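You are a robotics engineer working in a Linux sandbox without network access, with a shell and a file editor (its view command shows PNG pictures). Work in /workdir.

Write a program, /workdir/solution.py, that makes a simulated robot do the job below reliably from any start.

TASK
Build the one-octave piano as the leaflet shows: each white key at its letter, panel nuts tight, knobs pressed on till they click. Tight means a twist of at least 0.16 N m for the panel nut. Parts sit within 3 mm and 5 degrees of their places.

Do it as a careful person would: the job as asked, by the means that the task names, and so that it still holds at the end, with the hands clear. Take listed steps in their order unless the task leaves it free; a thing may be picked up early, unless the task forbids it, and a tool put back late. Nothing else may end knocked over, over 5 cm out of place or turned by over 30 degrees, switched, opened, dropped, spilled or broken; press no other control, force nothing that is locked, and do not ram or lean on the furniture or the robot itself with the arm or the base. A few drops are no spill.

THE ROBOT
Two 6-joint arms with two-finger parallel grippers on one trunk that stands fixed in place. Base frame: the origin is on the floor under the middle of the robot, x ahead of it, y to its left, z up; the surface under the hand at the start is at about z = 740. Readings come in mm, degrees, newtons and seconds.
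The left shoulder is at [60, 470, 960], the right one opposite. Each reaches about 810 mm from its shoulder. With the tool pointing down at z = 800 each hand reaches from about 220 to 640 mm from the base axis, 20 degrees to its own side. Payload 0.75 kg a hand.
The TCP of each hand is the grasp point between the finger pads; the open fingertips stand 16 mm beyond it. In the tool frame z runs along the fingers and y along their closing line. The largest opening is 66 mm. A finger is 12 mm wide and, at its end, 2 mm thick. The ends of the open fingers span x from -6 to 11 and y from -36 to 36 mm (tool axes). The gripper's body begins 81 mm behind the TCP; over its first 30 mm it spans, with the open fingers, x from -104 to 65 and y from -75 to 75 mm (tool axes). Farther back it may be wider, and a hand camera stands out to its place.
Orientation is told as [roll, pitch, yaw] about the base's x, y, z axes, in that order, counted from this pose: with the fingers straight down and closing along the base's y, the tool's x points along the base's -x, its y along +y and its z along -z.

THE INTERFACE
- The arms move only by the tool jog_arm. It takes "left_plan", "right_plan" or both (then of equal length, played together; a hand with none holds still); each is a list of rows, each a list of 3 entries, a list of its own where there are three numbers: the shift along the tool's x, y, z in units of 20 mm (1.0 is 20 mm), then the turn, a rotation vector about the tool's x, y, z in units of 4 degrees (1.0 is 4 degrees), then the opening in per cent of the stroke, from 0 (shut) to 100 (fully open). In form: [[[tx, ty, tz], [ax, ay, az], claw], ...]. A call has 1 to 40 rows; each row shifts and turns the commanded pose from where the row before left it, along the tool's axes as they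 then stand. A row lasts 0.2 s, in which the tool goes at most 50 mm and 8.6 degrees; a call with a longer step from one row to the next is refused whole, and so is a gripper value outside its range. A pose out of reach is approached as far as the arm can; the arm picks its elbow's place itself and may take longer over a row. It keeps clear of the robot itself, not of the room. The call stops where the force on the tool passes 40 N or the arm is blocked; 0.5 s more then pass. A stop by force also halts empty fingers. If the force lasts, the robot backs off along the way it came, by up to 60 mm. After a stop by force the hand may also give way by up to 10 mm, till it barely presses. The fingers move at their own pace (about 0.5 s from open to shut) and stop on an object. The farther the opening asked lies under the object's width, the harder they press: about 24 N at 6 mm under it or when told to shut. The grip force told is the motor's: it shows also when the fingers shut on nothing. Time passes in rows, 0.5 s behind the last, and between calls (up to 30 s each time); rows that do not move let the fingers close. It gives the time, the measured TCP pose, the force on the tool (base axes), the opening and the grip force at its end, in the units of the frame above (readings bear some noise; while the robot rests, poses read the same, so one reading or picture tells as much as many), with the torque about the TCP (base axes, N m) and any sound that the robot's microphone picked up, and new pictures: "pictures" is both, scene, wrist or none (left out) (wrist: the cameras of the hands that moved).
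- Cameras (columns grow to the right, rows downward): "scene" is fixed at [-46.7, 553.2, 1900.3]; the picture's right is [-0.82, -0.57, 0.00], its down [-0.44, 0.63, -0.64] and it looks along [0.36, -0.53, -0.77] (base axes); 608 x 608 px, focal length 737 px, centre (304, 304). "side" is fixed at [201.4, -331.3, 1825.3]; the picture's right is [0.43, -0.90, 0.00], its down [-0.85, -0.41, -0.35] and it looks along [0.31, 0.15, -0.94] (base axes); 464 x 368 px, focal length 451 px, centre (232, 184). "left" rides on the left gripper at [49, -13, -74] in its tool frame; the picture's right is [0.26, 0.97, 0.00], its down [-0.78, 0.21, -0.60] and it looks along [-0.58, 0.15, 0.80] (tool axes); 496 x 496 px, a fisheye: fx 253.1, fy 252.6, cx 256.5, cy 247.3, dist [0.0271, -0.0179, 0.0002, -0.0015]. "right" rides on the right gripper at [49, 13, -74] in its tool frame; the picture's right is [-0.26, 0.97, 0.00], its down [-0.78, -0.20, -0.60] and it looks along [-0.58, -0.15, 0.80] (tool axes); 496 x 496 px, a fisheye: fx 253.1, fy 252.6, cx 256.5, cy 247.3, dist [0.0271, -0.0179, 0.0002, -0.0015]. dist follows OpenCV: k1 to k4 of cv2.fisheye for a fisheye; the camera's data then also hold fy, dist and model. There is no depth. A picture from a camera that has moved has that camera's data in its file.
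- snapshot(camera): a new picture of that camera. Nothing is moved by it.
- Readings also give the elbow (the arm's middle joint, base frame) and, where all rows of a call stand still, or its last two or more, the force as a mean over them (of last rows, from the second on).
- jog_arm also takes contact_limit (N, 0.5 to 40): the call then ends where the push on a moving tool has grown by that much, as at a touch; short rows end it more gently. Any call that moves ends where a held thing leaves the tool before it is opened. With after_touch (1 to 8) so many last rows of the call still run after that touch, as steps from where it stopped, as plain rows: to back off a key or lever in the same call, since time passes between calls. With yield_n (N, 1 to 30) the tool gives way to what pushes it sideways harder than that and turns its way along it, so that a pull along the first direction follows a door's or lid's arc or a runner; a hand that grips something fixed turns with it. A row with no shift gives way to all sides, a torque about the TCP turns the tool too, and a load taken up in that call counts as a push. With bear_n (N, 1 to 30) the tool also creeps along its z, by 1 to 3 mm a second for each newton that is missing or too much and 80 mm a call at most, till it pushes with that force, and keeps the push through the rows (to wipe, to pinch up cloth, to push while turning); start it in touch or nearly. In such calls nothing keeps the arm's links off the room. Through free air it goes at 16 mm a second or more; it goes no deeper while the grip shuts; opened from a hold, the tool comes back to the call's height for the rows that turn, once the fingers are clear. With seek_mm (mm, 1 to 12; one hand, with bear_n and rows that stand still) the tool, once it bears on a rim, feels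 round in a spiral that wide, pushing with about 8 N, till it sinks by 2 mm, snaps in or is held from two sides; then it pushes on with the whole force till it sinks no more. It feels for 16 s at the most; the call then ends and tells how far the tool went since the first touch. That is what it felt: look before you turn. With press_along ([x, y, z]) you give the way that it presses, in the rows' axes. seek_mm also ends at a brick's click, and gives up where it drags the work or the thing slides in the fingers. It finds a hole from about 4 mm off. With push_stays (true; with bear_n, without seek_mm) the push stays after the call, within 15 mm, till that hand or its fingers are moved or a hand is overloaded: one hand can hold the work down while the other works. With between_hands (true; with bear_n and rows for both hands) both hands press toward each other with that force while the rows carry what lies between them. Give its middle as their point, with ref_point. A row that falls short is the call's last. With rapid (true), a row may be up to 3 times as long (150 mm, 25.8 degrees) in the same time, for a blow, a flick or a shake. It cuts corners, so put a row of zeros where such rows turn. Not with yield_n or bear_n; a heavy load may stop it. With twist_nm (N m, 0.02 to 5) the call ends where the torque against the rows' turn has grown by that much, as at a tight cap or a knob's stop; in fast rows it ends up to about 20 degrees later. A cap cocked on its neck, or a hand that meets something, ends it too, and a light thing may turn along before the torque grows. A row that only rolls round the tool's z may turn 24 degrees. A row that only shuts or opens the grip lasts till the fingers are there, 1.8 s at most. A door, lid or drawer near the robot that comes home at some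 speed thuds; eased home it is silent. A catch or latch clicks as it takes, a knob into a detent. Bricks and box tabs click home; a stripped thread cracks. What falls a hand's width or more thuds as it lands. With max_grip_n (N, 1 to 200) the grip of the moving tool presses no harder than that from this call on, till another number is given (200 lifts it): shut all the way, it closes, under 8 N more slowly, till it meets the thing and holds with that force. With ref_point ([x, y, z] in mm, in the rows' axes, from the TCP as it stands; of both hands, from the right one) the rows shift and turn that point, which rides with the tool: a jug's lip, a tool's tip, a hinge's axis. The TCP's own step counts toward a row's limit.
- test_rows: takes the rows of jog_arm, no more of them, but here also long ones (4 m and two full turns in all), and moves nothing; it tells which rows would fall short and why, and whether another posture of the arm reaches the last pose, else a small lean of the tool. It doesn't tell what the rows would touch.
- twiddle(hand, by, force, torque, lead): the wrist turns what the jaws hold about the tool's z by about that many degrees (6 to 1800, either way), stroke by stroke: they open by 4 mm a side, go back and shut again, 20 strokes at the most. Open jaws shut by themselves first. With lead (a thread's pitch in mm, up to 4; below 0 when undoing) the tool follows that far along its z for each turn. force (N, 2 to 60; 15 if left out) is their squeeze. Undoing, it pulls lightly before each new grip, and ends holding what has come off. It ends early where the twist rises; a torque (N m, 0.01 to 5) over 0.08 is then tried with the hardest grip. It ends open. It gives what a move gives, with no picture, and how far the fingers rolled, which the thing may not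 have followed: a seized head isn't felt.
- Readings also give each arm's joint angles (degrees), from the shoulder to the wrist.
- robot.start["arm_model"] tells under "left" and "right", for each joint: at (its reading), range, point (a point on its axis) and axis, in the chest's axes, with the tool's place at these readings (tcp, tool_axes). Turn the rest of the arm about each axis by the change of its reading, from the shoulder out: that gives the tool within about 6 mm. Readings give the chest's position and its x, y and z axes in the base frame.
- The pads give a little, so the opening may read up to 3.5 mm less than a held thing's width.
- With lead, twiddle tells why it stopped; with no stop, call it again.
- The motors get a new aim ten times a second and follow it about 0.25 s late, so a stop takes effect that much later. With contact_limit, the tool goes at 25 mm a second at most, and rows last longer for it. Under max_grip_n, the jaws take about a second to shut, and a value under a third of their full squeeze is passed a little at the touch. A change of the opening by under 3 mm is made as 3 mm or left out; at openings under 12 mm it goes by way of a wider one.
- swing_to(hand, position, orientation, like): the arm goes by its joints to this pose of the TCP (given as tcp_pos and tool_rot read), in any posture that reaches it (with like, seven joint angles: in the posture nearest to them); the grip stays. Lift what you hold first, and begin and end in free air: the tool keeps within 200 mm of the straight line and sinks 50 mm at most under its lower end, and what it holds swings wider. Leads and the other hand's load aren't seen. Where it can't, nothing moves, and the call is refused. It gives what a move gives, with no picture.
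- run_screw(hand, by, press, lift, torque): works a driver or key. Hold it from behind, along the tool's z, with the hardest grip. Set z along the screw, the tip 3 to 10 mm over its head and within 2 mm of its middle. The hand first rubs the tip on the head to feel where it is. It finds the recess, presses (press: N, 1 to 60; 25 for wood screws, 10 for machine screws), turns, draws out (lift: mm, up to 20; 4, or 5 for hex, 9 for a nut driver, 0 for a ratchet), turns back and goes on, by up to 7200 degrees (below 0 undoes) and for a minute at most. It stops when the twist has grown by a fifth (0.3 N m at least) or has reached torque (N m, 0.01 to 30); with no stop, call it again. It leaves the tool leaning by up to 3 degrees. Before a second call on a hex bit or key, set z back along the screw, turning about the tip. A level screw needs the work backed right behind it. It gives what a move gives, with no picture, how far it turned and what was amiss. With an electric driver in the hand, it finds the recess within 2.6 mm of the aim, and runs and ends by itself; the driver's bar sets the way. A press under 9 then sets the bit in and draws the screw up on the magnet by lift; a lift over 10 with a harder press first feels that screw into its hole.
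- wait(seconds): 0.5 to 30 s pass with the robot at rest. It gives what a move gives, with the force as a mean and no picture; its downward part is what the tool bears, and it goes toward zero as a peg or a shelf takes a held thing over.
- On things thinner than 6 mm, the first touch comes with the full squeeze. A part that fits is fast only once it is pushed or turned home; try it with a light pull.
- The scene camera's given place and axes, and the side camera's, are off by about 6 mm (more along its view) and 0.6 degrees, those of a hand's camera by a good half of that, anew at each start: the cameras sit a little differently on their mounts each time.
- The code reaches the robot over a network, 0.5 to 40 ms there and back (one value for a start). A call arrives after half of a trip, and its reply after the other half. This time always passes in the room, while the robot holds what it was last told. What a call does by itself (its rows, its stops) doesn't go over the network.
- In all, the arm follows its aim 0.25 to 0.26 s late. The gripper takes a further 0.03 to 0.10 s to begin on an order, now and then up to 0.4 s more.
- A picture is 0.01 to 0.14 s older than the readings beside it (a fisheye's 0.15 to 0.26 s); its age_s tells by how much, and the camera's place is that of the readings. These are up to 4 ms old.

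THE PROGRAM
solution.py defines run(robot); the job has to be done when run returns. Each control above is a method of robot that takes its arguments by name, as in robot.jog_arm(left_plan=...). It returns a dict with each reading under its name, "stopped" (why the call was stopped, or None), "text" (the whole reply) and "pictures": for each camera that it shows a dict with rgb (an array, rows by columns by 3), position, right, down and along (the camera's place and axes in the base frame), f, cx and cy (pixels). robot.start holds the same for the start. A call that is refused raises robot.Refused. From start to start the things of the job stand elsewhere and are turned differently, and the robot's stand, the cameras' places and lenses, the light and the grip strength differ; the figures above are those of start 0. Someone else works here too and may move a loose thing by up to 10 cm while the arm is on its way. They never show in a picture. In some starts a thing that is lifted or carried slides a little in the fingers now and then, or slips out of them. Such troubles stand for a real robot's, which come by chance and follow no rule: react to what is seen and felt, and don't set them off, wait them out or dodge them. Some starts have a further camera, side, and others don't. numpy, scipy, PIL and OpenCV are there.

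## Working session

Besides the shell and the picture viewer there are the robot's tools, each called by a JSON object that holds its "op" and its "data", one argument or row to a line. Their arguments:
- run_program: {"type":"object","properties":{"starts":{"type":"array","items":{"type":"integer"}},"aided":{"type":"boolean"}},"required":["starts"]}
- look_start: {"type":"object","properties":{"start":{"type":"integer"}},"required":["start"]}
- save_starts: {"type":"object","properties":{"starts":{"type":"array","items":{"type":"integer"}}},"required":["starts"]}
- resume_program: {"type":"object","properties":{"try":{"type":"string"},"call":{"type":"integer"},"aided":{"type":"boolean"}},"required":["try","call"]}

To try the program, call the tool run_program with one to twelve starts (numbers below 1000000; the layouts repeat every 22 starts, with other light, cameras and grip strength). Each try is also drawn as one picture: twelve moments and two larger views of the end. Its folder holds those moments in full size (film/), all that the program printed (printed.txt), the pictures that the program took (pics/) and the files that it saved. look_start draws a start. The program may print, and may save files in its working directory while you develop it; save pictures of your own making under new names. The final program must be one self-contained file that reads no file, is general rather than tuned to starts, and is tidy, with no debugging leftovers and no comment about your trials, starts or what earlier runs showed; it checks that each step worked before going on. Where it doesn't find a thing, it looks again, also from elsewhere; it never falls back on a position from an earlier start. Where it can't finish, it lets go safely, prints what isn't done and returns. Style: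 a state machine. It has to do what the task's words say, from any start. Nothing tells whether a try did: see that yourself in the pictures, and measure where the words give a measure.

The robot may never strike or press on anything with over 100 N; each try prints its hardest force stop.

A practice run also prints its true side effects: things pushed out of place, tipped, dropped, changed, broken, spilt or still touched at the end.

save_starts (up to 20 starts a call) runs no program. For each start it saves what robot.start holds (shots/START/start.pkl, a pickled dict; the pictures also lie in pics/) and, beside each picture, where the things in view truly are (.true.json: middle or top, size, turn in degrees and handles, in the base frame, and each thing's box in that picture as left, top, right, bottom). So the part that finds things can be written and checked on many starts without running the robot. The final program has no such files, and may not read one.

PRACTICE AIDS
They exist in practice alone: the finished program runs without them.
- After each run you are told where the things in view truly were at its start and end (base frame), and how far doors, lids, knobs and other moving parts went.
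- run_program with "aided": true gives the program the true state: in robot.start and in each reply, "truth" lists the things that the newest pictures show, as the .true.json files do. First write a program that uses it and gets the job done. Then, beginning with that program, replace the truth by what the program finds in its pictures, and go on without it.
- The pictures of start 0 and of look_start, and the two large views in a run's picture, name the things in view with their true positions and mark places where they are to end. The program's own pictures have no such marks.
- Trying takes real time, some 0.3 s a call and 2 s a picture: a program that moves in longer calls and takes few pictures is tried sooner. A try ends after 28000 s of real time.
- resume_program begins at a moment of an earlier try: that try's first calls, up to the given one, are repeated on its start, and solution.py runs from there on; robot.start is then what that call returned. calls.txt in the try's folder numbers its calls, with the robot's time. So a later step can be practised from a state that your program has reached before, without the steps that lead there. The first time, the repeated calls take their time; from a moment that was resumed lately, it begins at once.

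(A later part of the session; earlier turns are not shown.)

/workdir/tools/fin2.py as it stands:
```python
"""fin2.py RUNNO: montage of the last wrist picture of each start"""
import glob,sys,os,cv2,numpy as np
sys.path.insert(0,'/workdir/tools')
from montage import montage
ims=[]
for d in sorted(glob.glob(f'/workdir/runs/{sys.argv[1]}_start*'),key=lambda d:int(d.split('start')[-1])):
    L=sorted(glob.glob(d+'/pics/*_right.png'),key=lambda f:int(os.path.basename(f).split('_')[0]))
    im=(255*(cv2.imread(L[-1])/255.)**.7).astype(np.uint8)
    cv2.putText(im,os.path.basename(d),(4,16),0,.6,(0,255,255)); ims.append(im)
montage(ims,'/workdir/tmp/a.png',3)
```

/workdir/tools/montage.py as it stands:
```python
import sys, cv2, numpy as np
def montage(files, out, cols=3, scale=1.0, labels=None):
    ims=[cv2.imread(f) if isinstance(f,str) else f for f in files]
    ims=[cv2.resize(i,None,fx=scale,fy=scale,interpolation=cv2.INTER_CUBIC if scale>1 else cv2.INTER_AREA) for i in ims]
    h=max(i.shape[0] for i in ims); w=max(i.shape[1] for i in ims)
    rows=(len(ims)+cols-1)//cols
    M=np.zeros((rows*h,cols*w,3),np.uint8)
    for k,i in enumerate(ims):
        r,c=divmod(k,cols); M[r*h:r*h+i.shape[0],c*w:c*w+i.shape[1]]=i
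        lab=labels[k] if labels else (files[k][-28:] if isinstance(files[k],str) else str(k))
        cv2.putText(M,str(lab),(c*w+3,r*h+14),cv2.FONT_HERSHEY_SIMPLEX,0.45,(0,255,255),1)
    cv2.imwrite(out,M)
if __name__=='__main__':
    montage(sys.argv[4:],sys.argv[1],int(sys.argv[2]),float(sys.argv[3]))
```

{"op": "run_program", "data": {
  "starts": [70,71,72,73,74,75,76,77,78,79,80,81]
}}

```text
start 70: the program ran to its end; ended at 2026 s after 996 calls; force stops 0; side effects: none; picture: runs/046_start70/film.png
truly, at the start (base frame, mm): piano case middle [574.0, -155.0, 773.0], turned -95.0 degrees; contact board middle [422.0, -157.0, 745.0], turned -93.0 degrees; white piano key middle [548.0, -359.0, 752.0], turned -86.0 degrees; white piano key middle [391.0, 23.0, 752.0], turned -95.0 degrees; white piano key middle [538.0, 139.0, 752.0], turned -91.0 degrees; white piano key middle [546.0, -316.0, 752.0], turned -91.0 degrees; white piano key middle [398.0, -377.0, 752.0], turned -70.0 degrees; white piano key middle [565.0, 222.0, 752.0], turned 47.0 degrees; white piano key middle [352.0, -290.0, 752.0], turned -93.0 degrees; wide piano key middle [630.0, 38.0, 752.0], turned -79.0 degrees; black piano key middle [548.0, 96.0, 752.0], turned -99.0 degrees; black piano key middle [365.0, 86.0, 752.0], turned 84.0 degrees; black piano key middle [574.0, -448.0, 752.0], turned 43.0 degrees; black piano key middle [395.0, 167.0, 752.0], turned -118.0 degrees; black piano key middle [530.0, -545.0, 752.0], turned 172.0 degrees; top panel middle [316.0, -128.0, 758.0], turned -94.0 degrees
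truly, at the end (base frame, mm): piano case middle [447.0, -209.0, 773.0], turned -100.0 degrees; white piano key middle [451.0, -125.0, 772.0], turned -100.0 degrees; white piano key middle [447.0, -148.0, 772.0], turned -101.0 degrees; white piano key middle [443.0, -171.0, 772.0], turned -100.0 degrees; white piano key middle [439.0, -195.0, 772.0], turned -100.0 degrees; white piano key middle [434.0, -218.0, 772.0], turned -101.0 degrees; white piano key middle [430.0, -241.0, 772.0], turned -101.0 degrees; white piano key middle [426.0, -264.0, 772.0], turned -100.0 degrees; wide piano key middle [423.0, -288.0, 772.0], turned -100.0 degrees; black piano key middle [448.0, -259.0, 772.0], turned -100.0 degrees; black piano key middle [457.0, -207.0, 772.0], turned -100.0 degrees; black piano key middle [470.0, -138.0, 772.0], turned -101.0 degrees; black piano key middle [452.0, -233.0, 772.0], turned -100.0 degrees; black piano key middle [464.0, -166.0, 772.0], turned -100.0 degrees; top panel middle [499.0, -218.0, 790.0], turned -100.0 degrees; panel nut middle [517.0, -112.0, 801.0], turned 70.0 degrees
left nut: the right arm was stopped (stopped in row 7 (right hand): the held thing left the tool; the commanded pose is now the measured one)
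left nut: it has slid in the fingers
left nut: tight at 0.30 N m
right nut: tight at 0.29 N m
red knob: clicked
yellow knob: clicked
green knob: clicked
The piano is built.

start 71: the program ran to its end; ended at 1866 s after 939 calls; force stops 0; side effects: none; picture: runs/046_start71/film.png
truly, at the start (base frame, mm): piano case middle [618.0, -128.0, 773.0], turned -96.0 degrees; contact board middle [460.0, -186.0, 745.0], turned -87.0 degrees; white piano key middle [673.0, -385.0, 752.0], turned -85.0 degrees; white piano key middle [389.0, 35.0, 752.0], turned -100.0 degrees; white piano key middle [668.0, 145.0, 752.0], turned -83.0 degrees; white piano key middle [602.0, -308.0, 752.0], turned -107.0 degrees; white piano key middle [412.0, -363.0, 752.0], turned -92.0 degrees; white piano key middle [555.0, 275.0, 752.0], turned -103.0 degrees; white piano key middle [414.0, -319.0, 752.0], turned -93.0 degrees; wide piano key middle [602.0, 36.0, 752.0], turned -98.0 degrees; black piano key middle [663.0, 97.0, 752.0], turned -89.0 degrees; black piano key middle [534.0, 164.0, 752.0], turned -61.0 degrees; black piano key middle [729.0, -435.0, 752.0], turned -90.0 degrees; black piano key middle [371.0, 160.0, 752.0], turned 47.0 degrees; black piano key middle [648.0, -561.0, 752.0], turned -17.0 degrees; top panel middle [367.0, -164.0, 758.0], turned -99.0 degrees
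truly, at the end (base frame, mm): piano case middle [475.0, -254.0, 773.0], turned -103.0 degrees; contact board middle [444.0, -246.0, 755.0], turned -103.0 degrees; white piano key middle [483.0, -171.0, 772.0], turned -104.0 degrees; white piano key middle [478.0, -193.0, 772.0], turned -104.0 degrees; white piano key middle [472.0, -216.0, 772.0], turned -104.0 degrees; white piano key middle [466.0, -239.0, 772.0], turned -104.0 degrees; white piano key middle [461.0, -262.0, 772.0], turned -104.0 degrees; white piano key middle [456.0, -285.0, 772.0], turned -104.0 degrees; white piano key middle [451.0, -308.0, 772.0], turned -104.0 degrees; wide piano key middle [445.0, -331.0, 772.0], turned -104.0 degrees; black piano key middle [472.0, -305.0, 772.0], turned -104.0 degrees; black piano key middle [478.0, -278.0, 772.0], turned -104.0 degrees; black piano key middle [494.0, -212.0, 772.0], turned -104.0 degrees; black piano key middle [484.0, -253.0, 772.0], turned -103.0 degrees; black piano key middle [500.0, -185.0, 772.0], turned -103.0 degrees; top panel middle [526.0, -266.0, 790.0], turned -103.0 degrees
left nut: tight at 0.27 N m
right nut: tight at 0.26 N m
red knob: clicked
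yellow knob: clicked
green knob: clicked
The piano is built.

start 72: the program ran to its end; ended at 1914 s after 962 calls; force stops 0; side effects: none; picture: runs/046_start72/film.png
truly, at the start (base frame, mm): piano case middle [628.0, -118.0, 773.0], turned -91.0 degrees; contact board middle [498.0, -181.0, 745.0], turned -94.0 degrees; white piano key middle [572.0, -371.0, 752.0], turned -82.0 degrees; white piano key middle [413.0, 36.0, 752.0], turned -89.0 degrees; white piano key middle [631.0, 157.0, 752.0], turned -108.0 degrees; white piano key middle [646.0, -313.0, 752.0], turned -87.0 degrees; white piano key middle [423.0, -367.0, 752.0], turned -89.0 degrees; white piano key middle [643.0, 291.0, 752.0], turned 88.0 degrees; white piano key middle [420.0, -323.0, 752.0], turned -93.0 degrees; wide piano key middle [582.0, 35.0, 752.0], turned -96.0 degrees; black piano key middle [558.0, 85.0, 752.0], turned 96.0 degrees; black piano key middle [429.0, 77.0, 752.0], turned -84.0 degrees; black piano key middle [720.0, -464.0, 752.0], turned -40.0 degrees; black piano key middle [478.0, 184.0, 752.0], turned -176.0 degrees; black piano key middle [547.0, -539.0, 752.0], turned -168.0 degrees; top panel middle [364.0, -117.0, 758.0], turned -81.0 degrees
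truly, at the end (base frame, mm): piano case middle [486.0, -263.0, 773.0], turned -96.0 degrees; contact board middle [455.0, -260.0, 755.0], turned -96.0 degrees; white piano key middle [485.0, -180.0, 772.0], turned -97.0 degrees; white piano key middle [482.0, -203.0, 772.0], turned -97.0 degrees; white piano key middle [479.0, -227.0, 772.0], turned -97.0 degrees; white piano key middle [477.0, -250.0, 772.0], turned -97.0 degrees; white piano key middle [474.0, -274.0, 772.0], turned -97.0 degrees; white piano key middle [472.0, -297.0, 772.0], turned -97.0 degrees; white piano key middle [470.0, -320.0, 772.0], turned -97.0 degrees; wide piano key middle [467.0, -344.0, 772.0], turned -96.0 degrees; black piano key middle [493.0, -288.0, 772.0], turned -96.0 degrees; black piano key middle [496.0, -261.0, 772.0], turned -96.0 degrees; black piano key middle [490.0, -314.0, 772.0], turned -97.0 degrees; black piano key middle [500.0, -220.0, 772.0], turned -96.0 degrees; black piano key middle [503.0, -191.0, 772.0], turned -96.0 degrees; top panel middle [540.0, -268.0, 790.0], turned -96.0 degrees
left nut: tight at 0.24 N m
right nut: tight at 0.26 N m
red knob: clicked
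yellow knob: clicked
green knob: clicked
The piano is built.

start 73: the program ran to its end; ended at 1762 s after 882 calls; force stops 0; side effects: none; picture: runs/046_start73/film.png
truly, at the start (base frame, mm): piano case middle [591.0, -201.0, 773.0], turned -90.0 degrees; contact board middle [401.0, -196.0, 745.0], turned -84.0 degrees; white piano key middle [538.0, -417.0, 752.0], turned -91.0 degrees; white piano key middle [404.0, -12.0, 752.0], turned -92.0 degrees; white piano key middle [496.0, 108.0, 752.0], turned -100.0 degrees; white piano key middle [606.0, -361.0, 752.0], turned -93.0 degrees; white piano key middle [358.0, -414.0, 752.0], turned -96.0 degrees; white piano key middle [638.0, 198.0, 752.0], turned -10.0 degrees; white piano key middle [367.0, -346.0, 752.0], turned -74.0 degrees; wide piano key middle [572.0, -23.0, 752.0], turned -71.0 degrees; black piano key middle [584.0, 54.0, 752.0], turned -83.0 degrees; black piano key middle [352.0, 44.0, 752.0], turned -105.0 degrees; black piano key middle [532.0, -475.0, 752.0], turned 72.0 degrees; black piano key middle [482.0, 221.0, 752.0], turned 6.0 degrees; black piano key middle [502.0, -569.0, 752.0], turned -109.0 degrees; top panel middle [322.0, -174.0, 758.0], turned -90.0 degrees
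truly, at the end (base frame, mm): piano case middle [490.0, -267.0, 773.0], turned -85.0 degrees; contact board middle [458.0, -270.0, 755.0], turned -85.0 degrees; white piano key middle [472.0, -186.0, 772.0], turned -86.0 degrees; white piano key middle [474.0, -209.0, 772.0], turned -85.0 degrees; white piano key middle [476.0, -233.0, 772.0], turned -85.0 degrees; white piano key middle [478.0, -256.0, 772.0], turned -86.0 degrees; white piano key middle [480.0, -280.0, 772.0], turned -86.0 degrees; white piano key middle [482.0, -303.0, 772.0], turned -86.0 degrees; white piano key middle [484.0, -327.0, 772.0], turned -86.0 degrees; wide piano key middle [486.0, -350.0, 772.0], turned -85.0 degrees; black piano key middle [504.0, -317.0, 772.0], turned -86.0 degrees; black piano key middle [499.0, -263.0, 772.0], turned -85.0 degrees; black piano key middle [495.0, -222.0, 772.0], turned -86.0 degrees; black piano key middle [501.0, -290.0, 772.0], turned -86.0 degrees; black piano key middle [493.0, -194.0, 772.0], turned -86.0 degrees; top panel middle [543.0, -263.0, 790.0], turned -85.0 degrees
key C: the right arm was stopped (stopped in row 6 (right hand): the held thing left the tool; the commanded pose is now the measured one)
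left nut: tight at 0.29 N m
right nut: tight at 0.28 N m
red knob: clicked
yellow knob: clicked
green knob: clicked
The piano is built.

start 74: the program ran to its end; ended at 1808 s after 906 calls; force stops 0; side effects: none; picture: runs/046_start74/film.png
truly, at the start (base frame, mm): piano case middle [539.0, -140.0, 773.0], turned -90.0 degrees; contact board middle [399.0, -130.0, 745.0], turned -84.0 degrees; white piano key middle [525.0, -360.0, 752.0], turned -106.0 degrees; white piano key middle [394.0, 38.0, 752.0], turned -81.0 degrees; white piano key middle [519.0, 173.0, 752.0], turned -106.0 degrees; white piano key middle [571.0, -301.0, 752.0], turned 86.0 degrees; white piano key middle [334.0, -373.0, 752.0], turned -88.0 degrees; white piano key middle [609.0, 279.0, 752.0], turned -39.0 degrees; white piano key middle [375.0, -320.0, 752.0], turned -84.0 degrees; wide piano key middle [554.0, 33.0, 752.0], turned -88.0 degrees; black piano key middle [593.0, 98.0, 752.0], turned -111.0 degrees; black piano key middle [359.0, 103.0, 752.0], turned -89.0 degrees; black piano key middle [616.0, -456.0, 752.0], turned -101.0 degrees; black piano key middle [387.0, 159.0, 752.0], turned -82.0 degrees; black piano key middle [551.0, -519.0, 752.0], turned -51.0 degrees; top panel middle [315.0, -158.0, 758.0], turned -94.0 degrees
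truly, at the end (base frame, mm): piano case middle [441.0, -229.0, 773.0], turned -104.0 degrees; contact board middle [410.0, -221.0, 755.0], turned -104.0 degrees; white piano key middle [450.0, -146.0, 772.0], turned -105.0 degrees; white piano key middle [445.0, -169.0, 772.0], turned -105.0 degrees; white piano key middle [440.0, -192.0, 772.0], turned -105.0 degrees; white piano key middle [434.0, -215.0, 772.0], turned -105.0 degrees; white piano key middle [427.0, -237.0, 772.0], turned -105.0 degrees; white piano key middle [423.0, -260.0, 772.0], turned -105.0 degrees; white piano key middle [417.0, -283.0, 772.0], turned -104.0 degrees; wide piano key middle [411.0, -306.0, 772.0], turned -104.0 degrees; black piano key middle [438.0, -280.0, 772.0], turned -104.0 degrees; black piano key middle [450.0, -228.0, 772.0], turned -104.0 degrees; black piano key middle [461.0, -188.0, 772.0], turned -104.0 degrees; black piano key middle [444.0, -254.0, 772.0], turned -104.0 degrees; black piano key middle [468.0, -160.0, 772.0], turned -104.0 degrees; top panel middle [493.0, -242.0, 790.0], turned -105.0 degrees
key C: the right arm was stopped (stopped in row 7 (right hand): the held thing left the tool; the commanded pose is now the measured one)
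left nut: tight at 0.25 N m
right nut: tight at 0.29 N m
red knob: clicked
yellow knob: clicked
green knob: clicked
The piano is built.

start 75: the program ran to its end; ended at 1805 s after 918 calls; force stops 0; side effects: none; picture: runs/046_start75/film.png
truly, at the start (base frame, mm): piano case middle [530.0, -150.0, 773.0], turned -85.0 degrees; contact board middle [395.0, -124.0, 745.0], turned -90.0 degrees; white piano key middle [562.0, -377.0, 752.0], turned -84.0 degrees; white piano key middle [375.0, 19.0, 752.0], turned -90.0 degrees; white piano key middle [556.0, 140.0, 752.0], turned -83.0 degrees; white piano key middle [565.0, -316.0, 752.0], turned -83.0 degrees; white piano key middle [403.0, -363.0, 752.0], turned -86.0 degrees; white piano key middle [654.0, 279.0, 752.0], turned 136.0 degrees; white piano key middle [353.0, -308.0, 752.0], turned -93.0 degrees; wide piano key middle [614.0, 11.0, 752.0], turned -86.0 degrees; black piano key middle [633.0, 67.0, 752.0], turned -77.0 degrees; black piano key middle [440.0, 54.0, 752.0], turned -88.0 degrees; black piano key middle [686.0, -374.0, 752.0], turned -59.0 degrees; black piano key middle [369.0, 169.0, 752.0], turned -169.0 degrees; black piano key middle [664.0, -488.0, 752.0], turned -33.0 degrees; top panel middle [302.0, -153.0, 758.0], turned -83.0 degrees
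truly, at the end (base frame, mm): piano case middle [450.0, -201.0, 773.0], turned -86.0 degrees; contact board middle [418.0, -203.0, 755.0], turned -86.0 degrees; white piano key middle [434.0, -119.0, 772.0], turned -87.0 degrees; white piano key middle [435.0, -143.0, 772.0], turned -87.0 degrees; white piano key middle [436.0, -166.0, 772.0], turned -87.0 degrees; white piano key middle [439.0, -189.0, 772.0], turned -87.0 degrees; white piano key middle [440.0, -213.0, 772.0], turned -86.0 degrees; white piano key middle [442.0, -237.0, 772.0], turned -86.0 degrees; white piano key middle [443.0, -261.0, 772.0], turned -86.0 degrees; wide piano key middle [445.0, -284.0, 772.0], turned -86.0 degrees; black piano key middle [462.0, -251.0, 772.0], turned -86.0 degrees; black piano key middle [456.0, -155.0, 772.0], turned -87.0 degrees; black piano key middle [461.0, -223.0, 772.0], turned -87.0 degrees; black piano key middle [459.0, -197.0, 772.0], turned -86.0 degrees; black piano key middle [455.0, -127.0, 772.0], turned -87.0 degrees; top panel middle [503.0, -197.0, 790.0], turned -86.0 degrees
left nut: tight at 0.26 N m
right nut: tight at 0.30 N m
red knob: clicked
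yellow knob: clicked
green knob: clicked
The piano is built.

start 76: the program ran to its end; ended at 2019 s after 998 calls; force stops 0; side effects: none; picture: runs/046_start76/film.png
truly, at the start (base frame, mm): piano case middle [620.0, -125.0, 773.0], turned -89.0 degrees; contact board middle [467.0, -131.0, 745.0], turned -84.0 degrees; white piano key middle [634.0, -365.0, 752.0], turned -91.0 degrees; white piano key middle [443.0, 38.0, 752.0], turned -77.0 degrees; white piano key middle [664.0, 127.0, 752.0], turned -92.0 degrees; white piano key middle [652.0, -289.0, 752.0], turned -83.0 degrees; white piano key middle [484.0, -364.0, 752.0], turned -77.0 degrees; white piano key middle [597.0, 216.0, 752.0], turned -98.0 degrees; white piano key middle [455.0, -298.0, 752.0], turned -97.0 degrees; wide piano key middle [619.0, 42.0, 752.0], turned -97.0 degrees; black piano key middle [608.0, 87.0, 752.0], turned -92.0 degrees; black piano key middle [482.0, 104.0, 752.0], turned -68.0 degrees; black piano key middle [618.0, -444.0, 752.0], turned -110.0 degrees; black piano key middle [382.0, 175.0, 752.0], turned -96.0 degrees; black piano key middle [609.0, -534.0, 752.0], turned -59.0 degrees; top panel middle [367.0, -137.0, 758.0], turned -94.0 degrees
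truly, at the end (base frame, mm): piano case middle [493.0, -271.0, 773.0], turned -97.0 degrees; contact board middle [461.0, -266.0, 755.0], turned -97.0 degrees; white piano key middle [493.0, -187.0, 772.0], turned -98.0 degrees; white piano key middle [490.0, -210.0, 772.0], turned -98.0 degrees; white piano key middle [487.0, -234.0, 772.0], turned -98.0 degrees; white piano key middle [484.0, -257.0, 772.0], turned -98.0 degrees; white piano key middle [481.0, -281.0, 772.0], turned -98.0 degrees; white piano key middle [478.0, -304.0, 772.0], turned -98.0 degrees; white piano key middle [475.0, -327.0, 772.0], turned -98.0 degrees; wide piano key middle [472.0, -351.0, 772.0], turned -98.0 degrees; black piano key middle [495.0, -321.0, 772.0], turned -97.0 degrees; black piano key middle [499.0, -295.0, 772.0], turned -97.0 degrees; black piano key middle [511.0, -199.0, 772.0], turned -98.0 degrees; black piano key middle [502.0, -268.0, 772.0], turned -98.0 degrees; black piano key middle [508.0, -227.0, 772.0], turned -98.0 degrees; top panel middle [546.0, -278.0, 790.0], turned -98.0 degrees
black key 3: it did not get down to the table
black key 3: the left arm was stopped (stopped in row 6 (left hand): the held thing left the tool; the commanded pose is now the measured one)
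left nut: tight at 0.24 N m
right nut: tight at 0.30 N m
red knob: clicked
yellow knob: clicked
green knob: clicked
The piano is built.

start 77: the program ran to its end; ended at 1826 s after 931 calls; force stops 0; side effects: none; picture: runs/046_start77/film.png
truly, at the start (base frame, mm): piano case middle [612.0, -119.0, 773.0], turned -84.0 degrees; contact board middle [449.0, -130.0, 745.0], turned -99.0 degrees; white piano key middle [570.0, -368.0, 752.0], turned -89.0 degrees; white piano key middle [413.0, -5.0, 752.0], turned -92.0 degrees; white piano key middle [661.0, 177.0, 752.0], turned -95.0 degrees; white piano key middle [640.0, -284.0, 752.0], turned -97.0 degrees; white piano key middle [418.0, -368.0, 752.0], turned -89.0 degrees; white piano key middle [572.0, 276.0, 752.0], turned 101.0 degrees; white piano key middle [423.0, -315.0, 752.0], turned -90.0 degrees; wide piano key middle [578.0, 38.0, 752.0], turned -89.0 degrees; black piano key middle [604.0, 105.0, 752.0], turned -114.0 degrees; black piano key middle [395.0, 75.0, 752.0], turned 62.0 degrees; black piano key middle [653.0, -490.0, 752.0], turned -19.0 degrees; black piano key middle [369.0, 147.0, 752.0], turned -102.0 degrees; black piano key middle [576.0, -488.0, 752.0], turned -139.0 degrees; top panel middle [350.0, -169.0, 758.0], turned -87.0 degrees
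truly, at the end (base frame, mm): piano case middle [475.0, -228.0, 773.0], turned -91.0 degrees; contact board middle [443.0, -227.0, 755.0], turned -91.0 degrees; white piano key middle [466.0, -144.0, 772.0], turned -92.0 degrees; white piano key middle [465.0, -168.0, 772.0], turned -92.0 degrees; white piano key middle [464.0, -191.0, 772.0], turned -92.0 degrees; white piano key middle [464.0, -215.0, 772.0], turned -92.0 degrees; white piano key middle [463.0, -239.0, 772.0], turned -92.0 degrees; white piano key middle [463.0, -262.0, 772.0], turned -92.0 degrees; white piano key middle [462.0, -286.0, 772.0], turned -92.0 degrees; wide piano key middle [462.0, -310.0, 772.0], turned -92.0 degrees; black piano key middle [482.0, -278.0, 772.0], turned -91.0 degrees; black piano key middle [483.0, -224.0, 772.0], turned -91.0 degrees; black piano key middle [485.0, -183.0, 772.0], turned -91.0 degrees; black piano key middle [483.0, -251.0, 772.0], turned -91.0 degrees; black piano key middle [486.0, -154.0, 772.0], turned -91.0 degrees; top panel middle [528.0, -229.0, 790.0], turned -92.0 degrees
left nut: tight at 0.28 N m
right nut: tight at 0.29 N m
red knob: clicked
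yellow knob: clicked
green knob: clicked
The piano is built.

start 78: the program ran to its end; ended at 2110 s after 1064 calls; force stops 0; side effects: none; picture: runs/046_start78/film.png
truly, at the start (base frame, mm): piano case middle [615.0, -140.0, 773.0], turned 89.0 degrees; contact board middle [462.0, -135.0, 745.0], turned -83.0 degrees; white piano key middle [567.0, -372.0, 752.0], turned -91.0 degrees; white piano key middle [399.0, 52.0, 752.0], turned -91.0 degrees; white piano key middle [650.0, 158.0, 752.0], turned -95.0 degrees; white piano key middle [580.0, -300.0, 752.0], turned -80.0 degrees; white piano key middle [378.0, -364.0, 752.0], turned -89.0 degrees; white piano key middle [733.0, 249.0, 752.0], turned 127.0 degrees; white piano key middle [435.0, -316.0, 752.0], turned -89.0 degrees; wide piano key middle [580.0, 18.0, 752.0], turned -87.0 degrees; black piano key middle [648.0, 70.0, 752.0], turned -78.0 degrees; black piano key middle [490.0, 148.0, 752.0], turned 89.0 degrees; black piano key middle [691.0, -390.0, 752.0], turned 177.0 degrees; black piano key middle [493.0, 224.0, 752.0], turned -84.0 degrees; black piano key middle [601.0, -565.0, 752.0], turned -78.0 degrees; top panel middle [356.0, -167.0, 758.0], turned -78.0 degrees
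truly, at the end (base frame, mm): piano case middle [508.0, -170.0, 773.0], turned 108.0 degrees; contact board middle [539.0, -160.0, 755.0], turned 108.0 degrees; white piano key middle [544.0, -245.0, 772.0], turned 108.0 degrees; white piano key middle [537.0, -223.0, 772.0], turned 108.0 degrees; white piano key middle [530.0, -201.0, 772.0], turned 108.0 degrees; white piano key middle [522.0, -178.0, 772.0], turned 108.0 degrees; white piano key middle [515.0, -155.0, 772.0], turned 108.0 degrees; white piano key middle [507.0, -133.0, 772.0], turned 108.0 degrees; white piano key middle [501.0, -110.0, 772.0], turned 108.0 degrees; wide piano key middle [494.0, -88.0, 772.0], turned 108.0 degrees; black piano key middle [484.0, -125.0, 772.0], turned 108.0 degrees; black piano key middle [513.0, -215.0, 772.0], turned 108.0 degrees; black piano key middle [492.0, -151.0, 772.0], turned 108.0 degrees; black piano key middle [522.0, -242.0, 772.0], turned 108.0 degrees; black piano key middle [501.0, -176.0, 772.0], turned 108.0 degrees; top panel middle [458.0, -187.0, 790.0], turned 108.0 degrees
left nut: tight at 0.29 N m
right nut: tight at 0.27 N m
red knob: clicked
yellow knob: it does not go onto its pins
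yellow knob: clicked
green knob: clicked
The piano is built.

start 79: the program ran to its end; ended at 1774 s after 859 calls; force stops 0; side effects: none; picture: runs/046_start79/film.png
truly, at the start (base frame, mm): piano case middle [557.0, -152.0, 773.0], turned -85.0 degrees; contact board middle [398.0, -171.0, 745.0], turned -91.0 degrees; white piano key middle [625.0, -369.0, 752.0], turned 91.0 degrees; white piano key middle [344.0, 35.0, 752.0], turned -81.0 degrees; white piano key middle [662.0, 121.0, 752.0], turned -86.0 degrees; white piano key middle [521.0, -313.0, 752.0], turned -83.0 degrees; white piano key middle [381.0, -428.0, 752.0], turned -75.0 degrees; white piano key middle [431.0, 241.0, 752.0], turned 92.0 degrees; white piano key middle [358.0, -316.0, 752.0], turned -83.0 degrees; wide piano key middle [577.0, 28.0, 752.0], turned -69.0 degrees; black piano key middle [518.0, 116.0, 752.0], turned -93.0 degrees; black piano key middle [522.0, 164.0, 752.0], turned -83.0 degrees; black piano key middle [593.0, -457.0, 752.0], turned -111.0 degrees; black piano key middle [346.0, 147.0, 752.0], turned -126.0 degrees; black piano key middle [527.0, -567.0, 752.0], turned -3.0 degrees; top panel middle [312.0, -123.0, 758.0], turned -82.0 degrees
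truly, at the end (base frame, mm): piano case middle [488.0, -219.0, 773.0], turned -73.0 degrees; contact board middle [457.0, -229.0, 755.0], turned -72.0 degrees; white piano key middle [452.0, -143.0, 772.0], turned -73.0 degrees; white piano key middle [459.0, -166.0, 772.0], turned -72.0 degrees; white piano key middle [467.0, -188.0, 772.0], turned -72.0 degrees; white piano key middle [474.0, -210.0, 772.0], turned -73.0 degrees; white piano key middle [481.0, -233.0, 772.0], turned -72.0 degrees; white piano key middle [488.0, -255.0, 772.0], turned -73.0 degrees; white piano key middle [495.0, -278.0, 772.0], turned -73.0 degrees; wide piano key middle [502.0, -300.0, 772.0], turned -72.0 degrees; black piano key middle [511.0, -263.0, 772.0], turned -73.0 degrees; black piano key middle [504.0, -238.0, 772.0], turned -73.0 degrees; black piano key middle [483.0, -173.0, 772.0], turned -73.0 degrees; black piano key middle [496.0, -213.0, 772.0], turned -72.0 degrees; black piano key middle [475.0, -146.0, 772.0], turned -73.0 degrees; top panel middle [538.0, -202.0, 790.0], turned -73.0 degrees
left nut: tight at 0.24 N m
right nut: tight at 0.29 N m
red knob: clicked
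yellow knob: clicked
green knob: clicked
The piano is built.

start 80: the program ran to its end; ended at 1803 s after 909 calls; force stops 0; side effects: none; picture: runs/046_start80/film.png
truly, at the start (base frame, mm): piano case middle [565.0, -138.0, 773.0], turned -83.0 degrees; contact board middle [412.0, -101.0, 745.0], turned -97.0 degrees; white piano key middle [527.0, -361.0, 752.0], turned -95.0 degrees; white piano key middle [386.0, 28.0, 752.0], turned -89.0 degrees; white piano key middle [623.0, 147.0, 752.0], turned 93.0 degrees; white piano key middle [518.0, -298.0, 752.0], turned -84.0 degrees; white piano key middle [377.0, -376.0, 752.0], turned -91.0 degrees; white piano key middle [652.0, 278.0, 752.0], turned 162.0 degrees; white piano key middle [372.0, -290.0, 752.0], turned -94.0 degrees; wide piano key middle [531.0, 39.0, 752.0], turned -94.0 degrees; black piano key middle [642.0, 101.0, 752.0], turned 93.0 degrees; black piano key middle [489.0, 102.0, 752.0], turned -74.0 degrees; black piano key middle [470.0, -476.0, 752.0], turned 100.0 degrees; black piano key middle [475.0, 238.0, 752.0], turned -153.0 degrees; black piano key middle [646.0, -382.0, 752.0], turned 54.0 degrees; top panel middle [307.0, -134.0, 758.0], turned -78.0 degrees
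truly, at the end (base frame, mm): piano case middle [448.0, -195.0, 773.0], turned -87.0 degrees; contact board middle [416.0, -197.0, 755.0], turned -87.0 degrees; white piano key middle [432.0, -113.0, 772.0], turned -87.0 degrees; white piano key middle [434.0, -136.0, 772.0], turned -87.0 degrees; white piano key middle [435.0, -160.0, 772.0], turned -87.0 degrees; white piano key middle [436.0, -183.0, 772.0], turned -87.0 degrees; white piano key middle [438.0, -207.0, 772.0], turned -87.0 degrees; white piano key middle [439.0, -230.0, 772.0], turned -87.0 degrees; white piano key middle [441.0, -254.0, 772.0], turned -87.0 degrees; wide piano key middle [441.0, -277.0, 772.0], turned -87.0 degrees; black piano key middle [460.0, -244.0, 772.0], turned -87.0 degrees; black piano key middle [458.0, -217.0, 772.0], turned -87.0 degrees; black piano key middle [454.0, -149.0, 772.0], turned -87.0 degrees; black piano key middle [456.0, -191.0, 772.0], turned -87.0 degrees; black piano key middle [453.0, -121.0, 772.0], turned -87.0 degrees; top panel middle [500.0, -192.0, 790.0], turned -87.0 degrees
left nut: the fingers shut to 0.0 mm
left nut: tight at 0.27 N m
right nut: tight at 0.25 N m
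red knob: clicked
yellow knob: clicked
green knob: clicked
The piano is built.

start 81: the program ran to its end; ended at 1854 s after 907 calls; force stops 0; side effects: none; picture: runs/046_start81/film.png
truly, at the start (base frame, mm): piano case middle [609.0, -145.0, 773.0], turned -98.0 degrees; contact board middle [460.0, -193.0, 745.0], turned -95.0 degrees; white piano key middle [664.0, -408.0, 752.0], turned -99.0 degrees; white piano key middle [435.0, 32.0, 752.0], turned 90.0 degrees; white piano key middle [587.0, 129.0, 752.0], turned -93.0 degrees; white piano key middle [612.0, -318.0, 752.0], turned -75.0 degrees; white piano key middle [429.0, -370.0, 752.0], turned 86.0 degrees; white piano key middle [583.0, 224.0, 752.0], turned 112.0 degrees; white piano key middle [423.0, -315.0, 752.0], turned -90.0 degrees; wide piano key middle [636.0, 34.0, 752.0], turned -91.0 degrees; black piano key middle [642.0, 86.0, 752.0], turned -94.0 degrees; black piano key middle [434.0, 85.0, 752.0], turned -103.0 degrees; black piano key middle [668.0, -476.0, 752.0], turned 53.0 degrees; black piano key middle [453.0, 196.0, 752.0], turned -9.0 degrees; black piano key middle [553.0, -549.0, 752.0], turned 159.0 degrees; top panel middle [365.0, -159.0, 758.0], turned -87.0 degrees
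truly, at the end (base frame, mm): piano case middle [489.0, -249.0, 773.0], turned -92.0 degrees; contact board middle [457.0, -247.0, 755.0], turned -92.0 degrees; white piano key middle [481.0, -165.0, 772.0], turned -93.0 degrees; white piano key middle [480.0, -189.0, 772.0], turned -93.0 degrees; white piano key middle [479.0, -212.0, 772.0], turned -93.0 degrees; white piano key middle [479.0, -236.0, 772.0], turned -93.0 degrees; white piano key middle [477.0, -259.0, 772.0], turned -93.0 degrees; white piano key middle [476.0, -283.0, 772.0], turned -93.0 degrees; white piano key middle [476.0, -307.0, 772.0], turned -93.0 degrees; wide piano key middle [475.0, -330.0, 772.0], turned -92.0 degrees; black piano key middle [496.0, -299.0, 772.0], turned -92.0 degrees; black piano key middle [497.0, -272.0, 772.0], turned -92.0 degrees; black piano key middle [501.0, -175.0, 772.0], turned -92.0 degrees; black piano key middle [498.0, -245.0, 772.0], turned -92.0 degrees; black piano key middle [500.0, -204.0, 772.0], turned -92.0 degrees; top panel middle [542.0, -250.0, 790.0], turned -92.0 degrees
left nut: tight at 0.25 N m
right nut: tight at 0.25 N m
red knob: clicked
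yellow knob: clicked
green knob: clicked
The piano is built.
```

```bash
cd /workdir && cmp solution.py old/solution_044.py && echo same && python tools/fin2.py 046 && cat tools/meas.py | head -60 && ls
```

```text
same
"""stdin: start case(x y yaw) board(x y) 8 whites 5 blacks panel"""
exec(open('/workdir/tools/dl.py').read())
for l in sys.stdin:
    v=np.array(l.split(),float); C=on_table(*v[1:4]); X=apply(inv(C),np.c_[v[4:].reshape(-1,2),np.zeros(15)])[:,:2]
    X[9:14]=X[9:14][np.argsort(X[9:14,0])]
    S=np.array([apply(p.seat,p.shape.middle)[:2] for p in LEAFLET[:15]])
    print(int(v[0]),'worst %.1f mm'%norm(X-S).max(), LEAFLET[norm(X-S).argmax()].name)
lib
old
pics
runs
shots
solution.py
src
start0
tmp
tools
```

View /workdir/tmp/a.png

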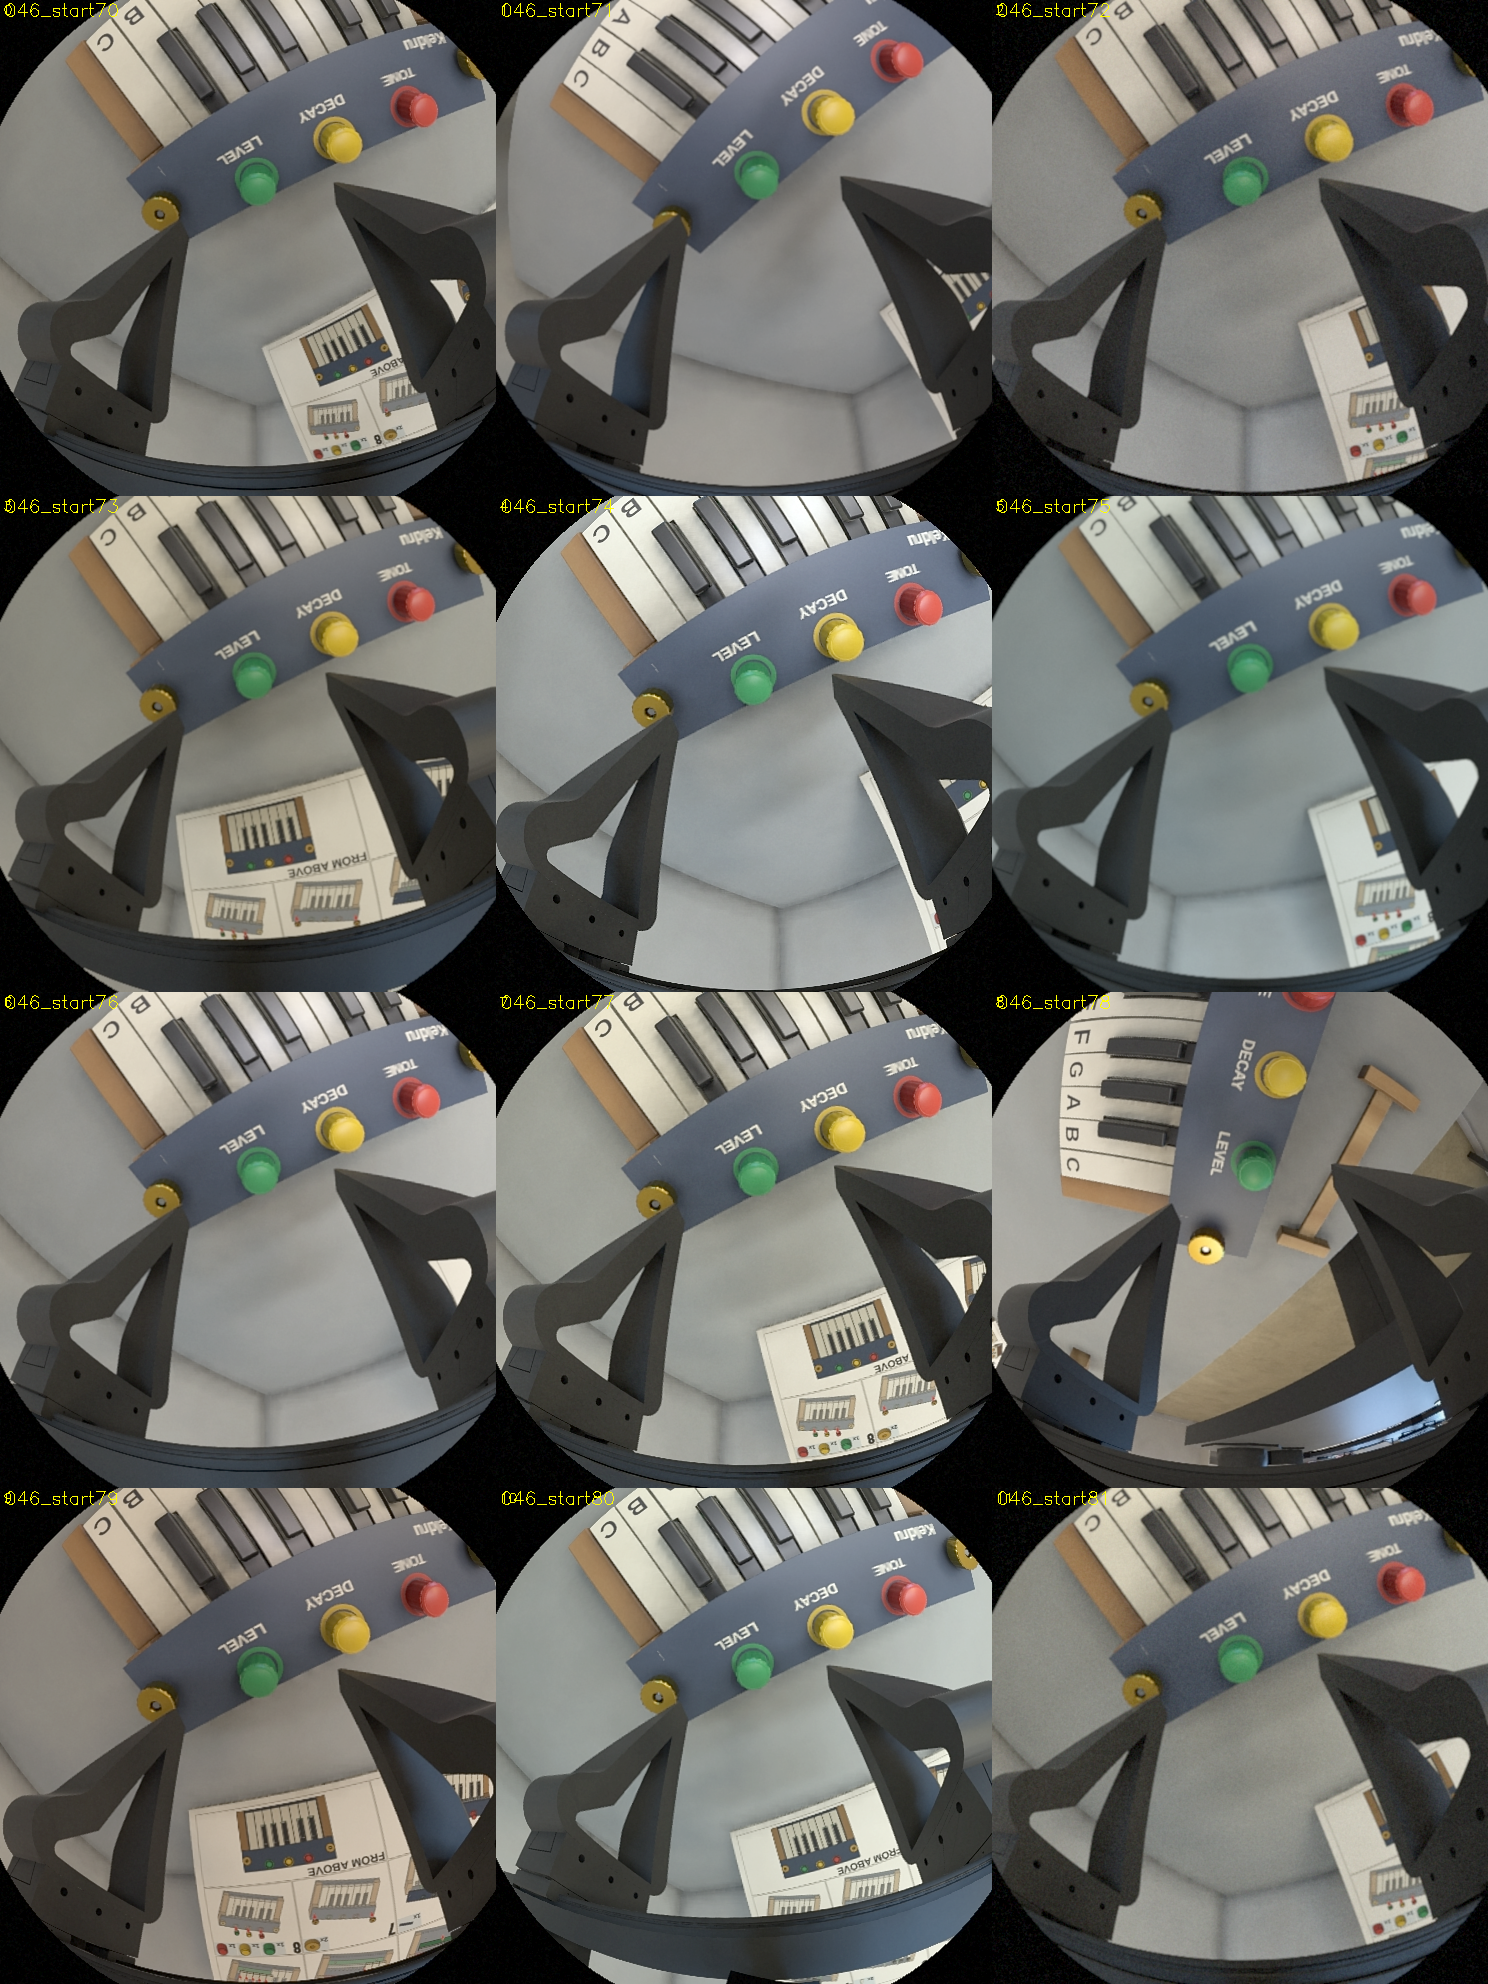

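```bash
cd /workdir && cat tools/fin2.py && ls runs | tail -30 && ls runs/*046* | head -40
```

```text
"""fin2.py RUNNO: montage of the last wrist picture of each start"""
import glob,sys,os,cv2,numpy as np
sys.path.insert(0,'/workdir/tools')
from montage import montage
ims=[]
for d in sorted(glob.glob(f'/workdir/runs/{sys.argv[1]}_start*'),key=lambda d:int(d.split('start')[-1])):
    L=sorted(glob.glob(d+'/pics/*_right.png'),key=lambda f:int(os.path.basename(f).split('_')[0]))
    im=(255*(cv2.imread(L[-1])/255.)**.7).astype(np.uint8)
    cv2.putText(im,os.path.basename(d),(4,16),0,.6,(0,255,255)); ims.append(im)
montage(ims,'/workdir/tmp/a.png',3)
042_start41
042_start42
042_start43
042_start44
043_start39
044_start39
045_start58
045_start59
045_start60
045_start61
045_start62
045_start63
045_start64
045_start65
045_start66
045_start67
045_start68
045_start69
046_start70
046_start71
046_start72
046_start73
046_start74
046_start75
046_start76
046_start77
046_start78
046_start79
046_start80
046_start81
runs/046_start70:
calls.txt
film
film.png
pics
printed.txt
solution.py

runs/046_start71:
calls.txt
film
film.png
pics
printed.txt
solution.py

runs/046_start72:
calls.txt
film
film.png
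pics
printed.txt
solution.py

runs/046_start73:
calls.txt
film
film.png
pics
printed.txt
solution.py

runs/046_start74:
calls.txt
film
film.png
pics
printed.txt
solution.py
```

```bash
cd /workdir && for d in runs/046_start7{0,5}; do ls $d/film; ls $d/pics/*.png | tail -12; done; for d in runs/04[56]_start*; do echo "== $d"; grep -viE "is in|is on|in place" $d/printed.txt | tail -8; done | cut -c1-170 | head -220
```

```text
00_0s.png
01_60s.png
02_119s.png
03_206s.png
04_325s.png
05_500s.png
06_696s.png
07_911s.png
08_1120s.png
09_1386s.png
10_1711s.png
11_2026s.png
runs/046_start70/pics/921_right.png
runs/046_start70/pics/929_right.png
runs/046_start70/pics/941_right.png
runs/046_start70/pics/958_right.png
runs/046_start70/pics/959_right.png
runs/046_start70/pics/966_right.png
runs/046_start70/pics/968_right.png
runs/046_start70/pics/972_right.png
runs/046_start70/pics/980_right.png
runs/046_start70/pics/981_right.png
runs/046_start70/pics/995_right.png
runs/046_start70/pics/997_right.png
00_0s.png
01_62s.png
02_112s.png
03_167s.png
04_265s.png
05_419s.png
06_649s.png
07_842s.png
08_1044s.png
09_1221s.png
10_1503s.png
11_1805s.png
runs/046_start75/pics/907_right.png
runs/046_start75/pics/919_right.png
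runs/046_start75/pics/921_right.png
runs/046_start75/pics/925_right.png
runs/046_start75/pics/934_right.png
runs/046_start75/pics/938_left.png
runs/046_start75/pics/945_left.png
runs/046_start75/pics/954_right.png
runs/046_start75/pics/965_right.png
runs/046_start75/pics/967_right.png
runs/046_start75/pics/971_right.png
runs/046_start75/pics/980_right.png
== runs/045_start58
left nut: tight at 0.31 N m
right nut: tight at 0.28 N m
red knob: clicked
yellow knob: clicked
green knob: clicked
The piano is built.
== runs/045_start59
left nut: tight at 0.24 N m
right nut: tight at 0.27 N m
red knob: clicked
yellow knob: clicked
green knob: clicked
The piano is built.
== runs/045_start60
left nut: tight at 0.25 N m
right nut: tight at 0.25 N m
red knob: clicked
yellow knob: clicked
green knob: clicked
The piano is built.
== runs/045_start61
left nut: tight at 0.28 N m
right nut: tight at 0.28 N m
red knob: clicked
yellow knob: clicked
green knob: clicked
The piano is built.
== runs/045_start62
left nut: tight at 0.25 N m
right nut: tight at 0.25 N m
red knob: clicked
yellow knob: clicked
green knob: clicked
The piano is built.
== runs/045_start63
left nut: tight at 0.24 N m
right nut: tight at 0.25 N m
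red knob: clicked
yellow knob: clicked
green knob: clicked
The piano is built.
== runs/045_start64
left nut: tight at 0.27 N m
right nut: tight at 0.28 N m
red knob: clicked
yellow knob: clicked
green knob: clicked
The piano is built.
== runs/045_start65
left nut: tight at 0.26 N m
right nut: tight at 0.30 N m
red knob: clicked
yellow knob: clicked
green knob: clicked
The piano is built.
== runs/045_start66
left nut: tight at 0.28 N m
right nut: tight at 0.25 N m
red knob: clicked
yellow knob: clicked
green knob: clicked
The piano is built.
== runs/045_start67
left nut: tight at 0.26 N m
right nut: tight at 0.27 N m
red knob: clicked
yellow knob: clicked
green knob: clicked
The piano is built.
== runs/045_start68
left nut: tight at 0.26 N m
right nut: tight at 0.27 N m
red knob: clicked
yellow knob: clicked
green knob: clicked
The piano is built.
== runs/045_start69
black key 2: the right arm was stopped (stopped in row 7 (right hand): the held thing left the tool; the commanded pose is now the measured one)
left nut: tight at 0.26 N m
right nut: the right arm was stopped (stopped in row 5 (right hand): the held thing left the tool; the commanded pose is now the measured one)
right nut: tight at 0.25 N m
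red knob: clicked
yellow knob: clicked
green knob: clicked
The piano is built.
== runs/046_start70
left nut: the right arm was stopped (stopped in row 7 (right hand): the held thing left the tool; the commanded pose is now the measured one)
left nut: it has slid in the fingers
left nut: tight at 0.30 N m
right nut: tight at 0.29 N m
red knob: clicked
yellow knob: clicked
green knob: clicked
The piano is built.
== runs/046_start71
left nut: tight at 0.27 N m
right nut: tight at 0.26 N m
red knob: clicked
yellow knob: clicked
green knob: clicked
The piano is built.
== runs/046_start72
left nut: tight at 0.24 N m
right nut: tight at 0.26 N m
red knob: clicked
yellow knob: clicked
green knob: clicked
The piano is built.
== runs/046_start73
key C: the right arm was stopped (stopped in row 6 (right hand): the held thing left the tool; the commanded pose is now the measured one)
left nut: tight at 0.29 N m
right nut: tight at 0.28 N m
red knob: clicked
yellow knob: clicked
green knob: clicked
The piano is built.
== runs/046_start74
key C: the right arm was stopped (stopped in row 7 (right hand): the held thing left the tool; the commanded pose is now the measured one)
left nut: tight at 0.25 N m
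right nut: tight at 0.29 N m
red knob: clicked
yellow knob: clicked
green knob: clicked
The piano is built.
== runs/046_start75
left nut: tight at 0.26 N m
right nut: tight at 0.30 N m
red knob: clicked
yellow knob: clicked
green knob: clicked
The piano is built.
== runs/046_start76
black key 3: it did not get down to the table
black key 3: the left arm was stopped (stopped in row 6 (left hand): the held thing left the tool; the commanded pose is now the measured one)
left nut: tight at 0.24 N m
right nut: tight at 0.30 N m
red knob: clicked
yellow knob: clicked
green knob: clicked
The piano is built.
== runs/046_start77
left nut: tight at 0.28 N m
right nut: tight at 0.29 N m
red knob: clicked
yellow knob: clicked
green knob: clicked
The piano is built.
== runs/046_start78
left nut: tight at 0.29 N m
right nut: tight at 0.27 N m
red knob: clicked
yellow knob: it does not go onto its pins
yellow knob: clicked
green knob: clicked
The piano is built.
== runs/046_start79
left nut: tight at 0.24 N m
right nut: tight at 0.29 N m
red knob: clicked
yellow knob: clicked
green knob: clicked
The piano is built.
== runs/046_start80
left nut: the fingers shut to 0.0 mm
left nut: tight at 0.27 N m
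right nut: tight at 0.25 N m
red knob: clicked
yellow knob: clicked
green knob: clicked
The piano is built.
== runs/046_start81
left nut: tight at 0.25 N m
right nut: tight at 0.25 N m
red knob: clicked
yellow knob: clicked
green knob: clicked
The piano is built.
```

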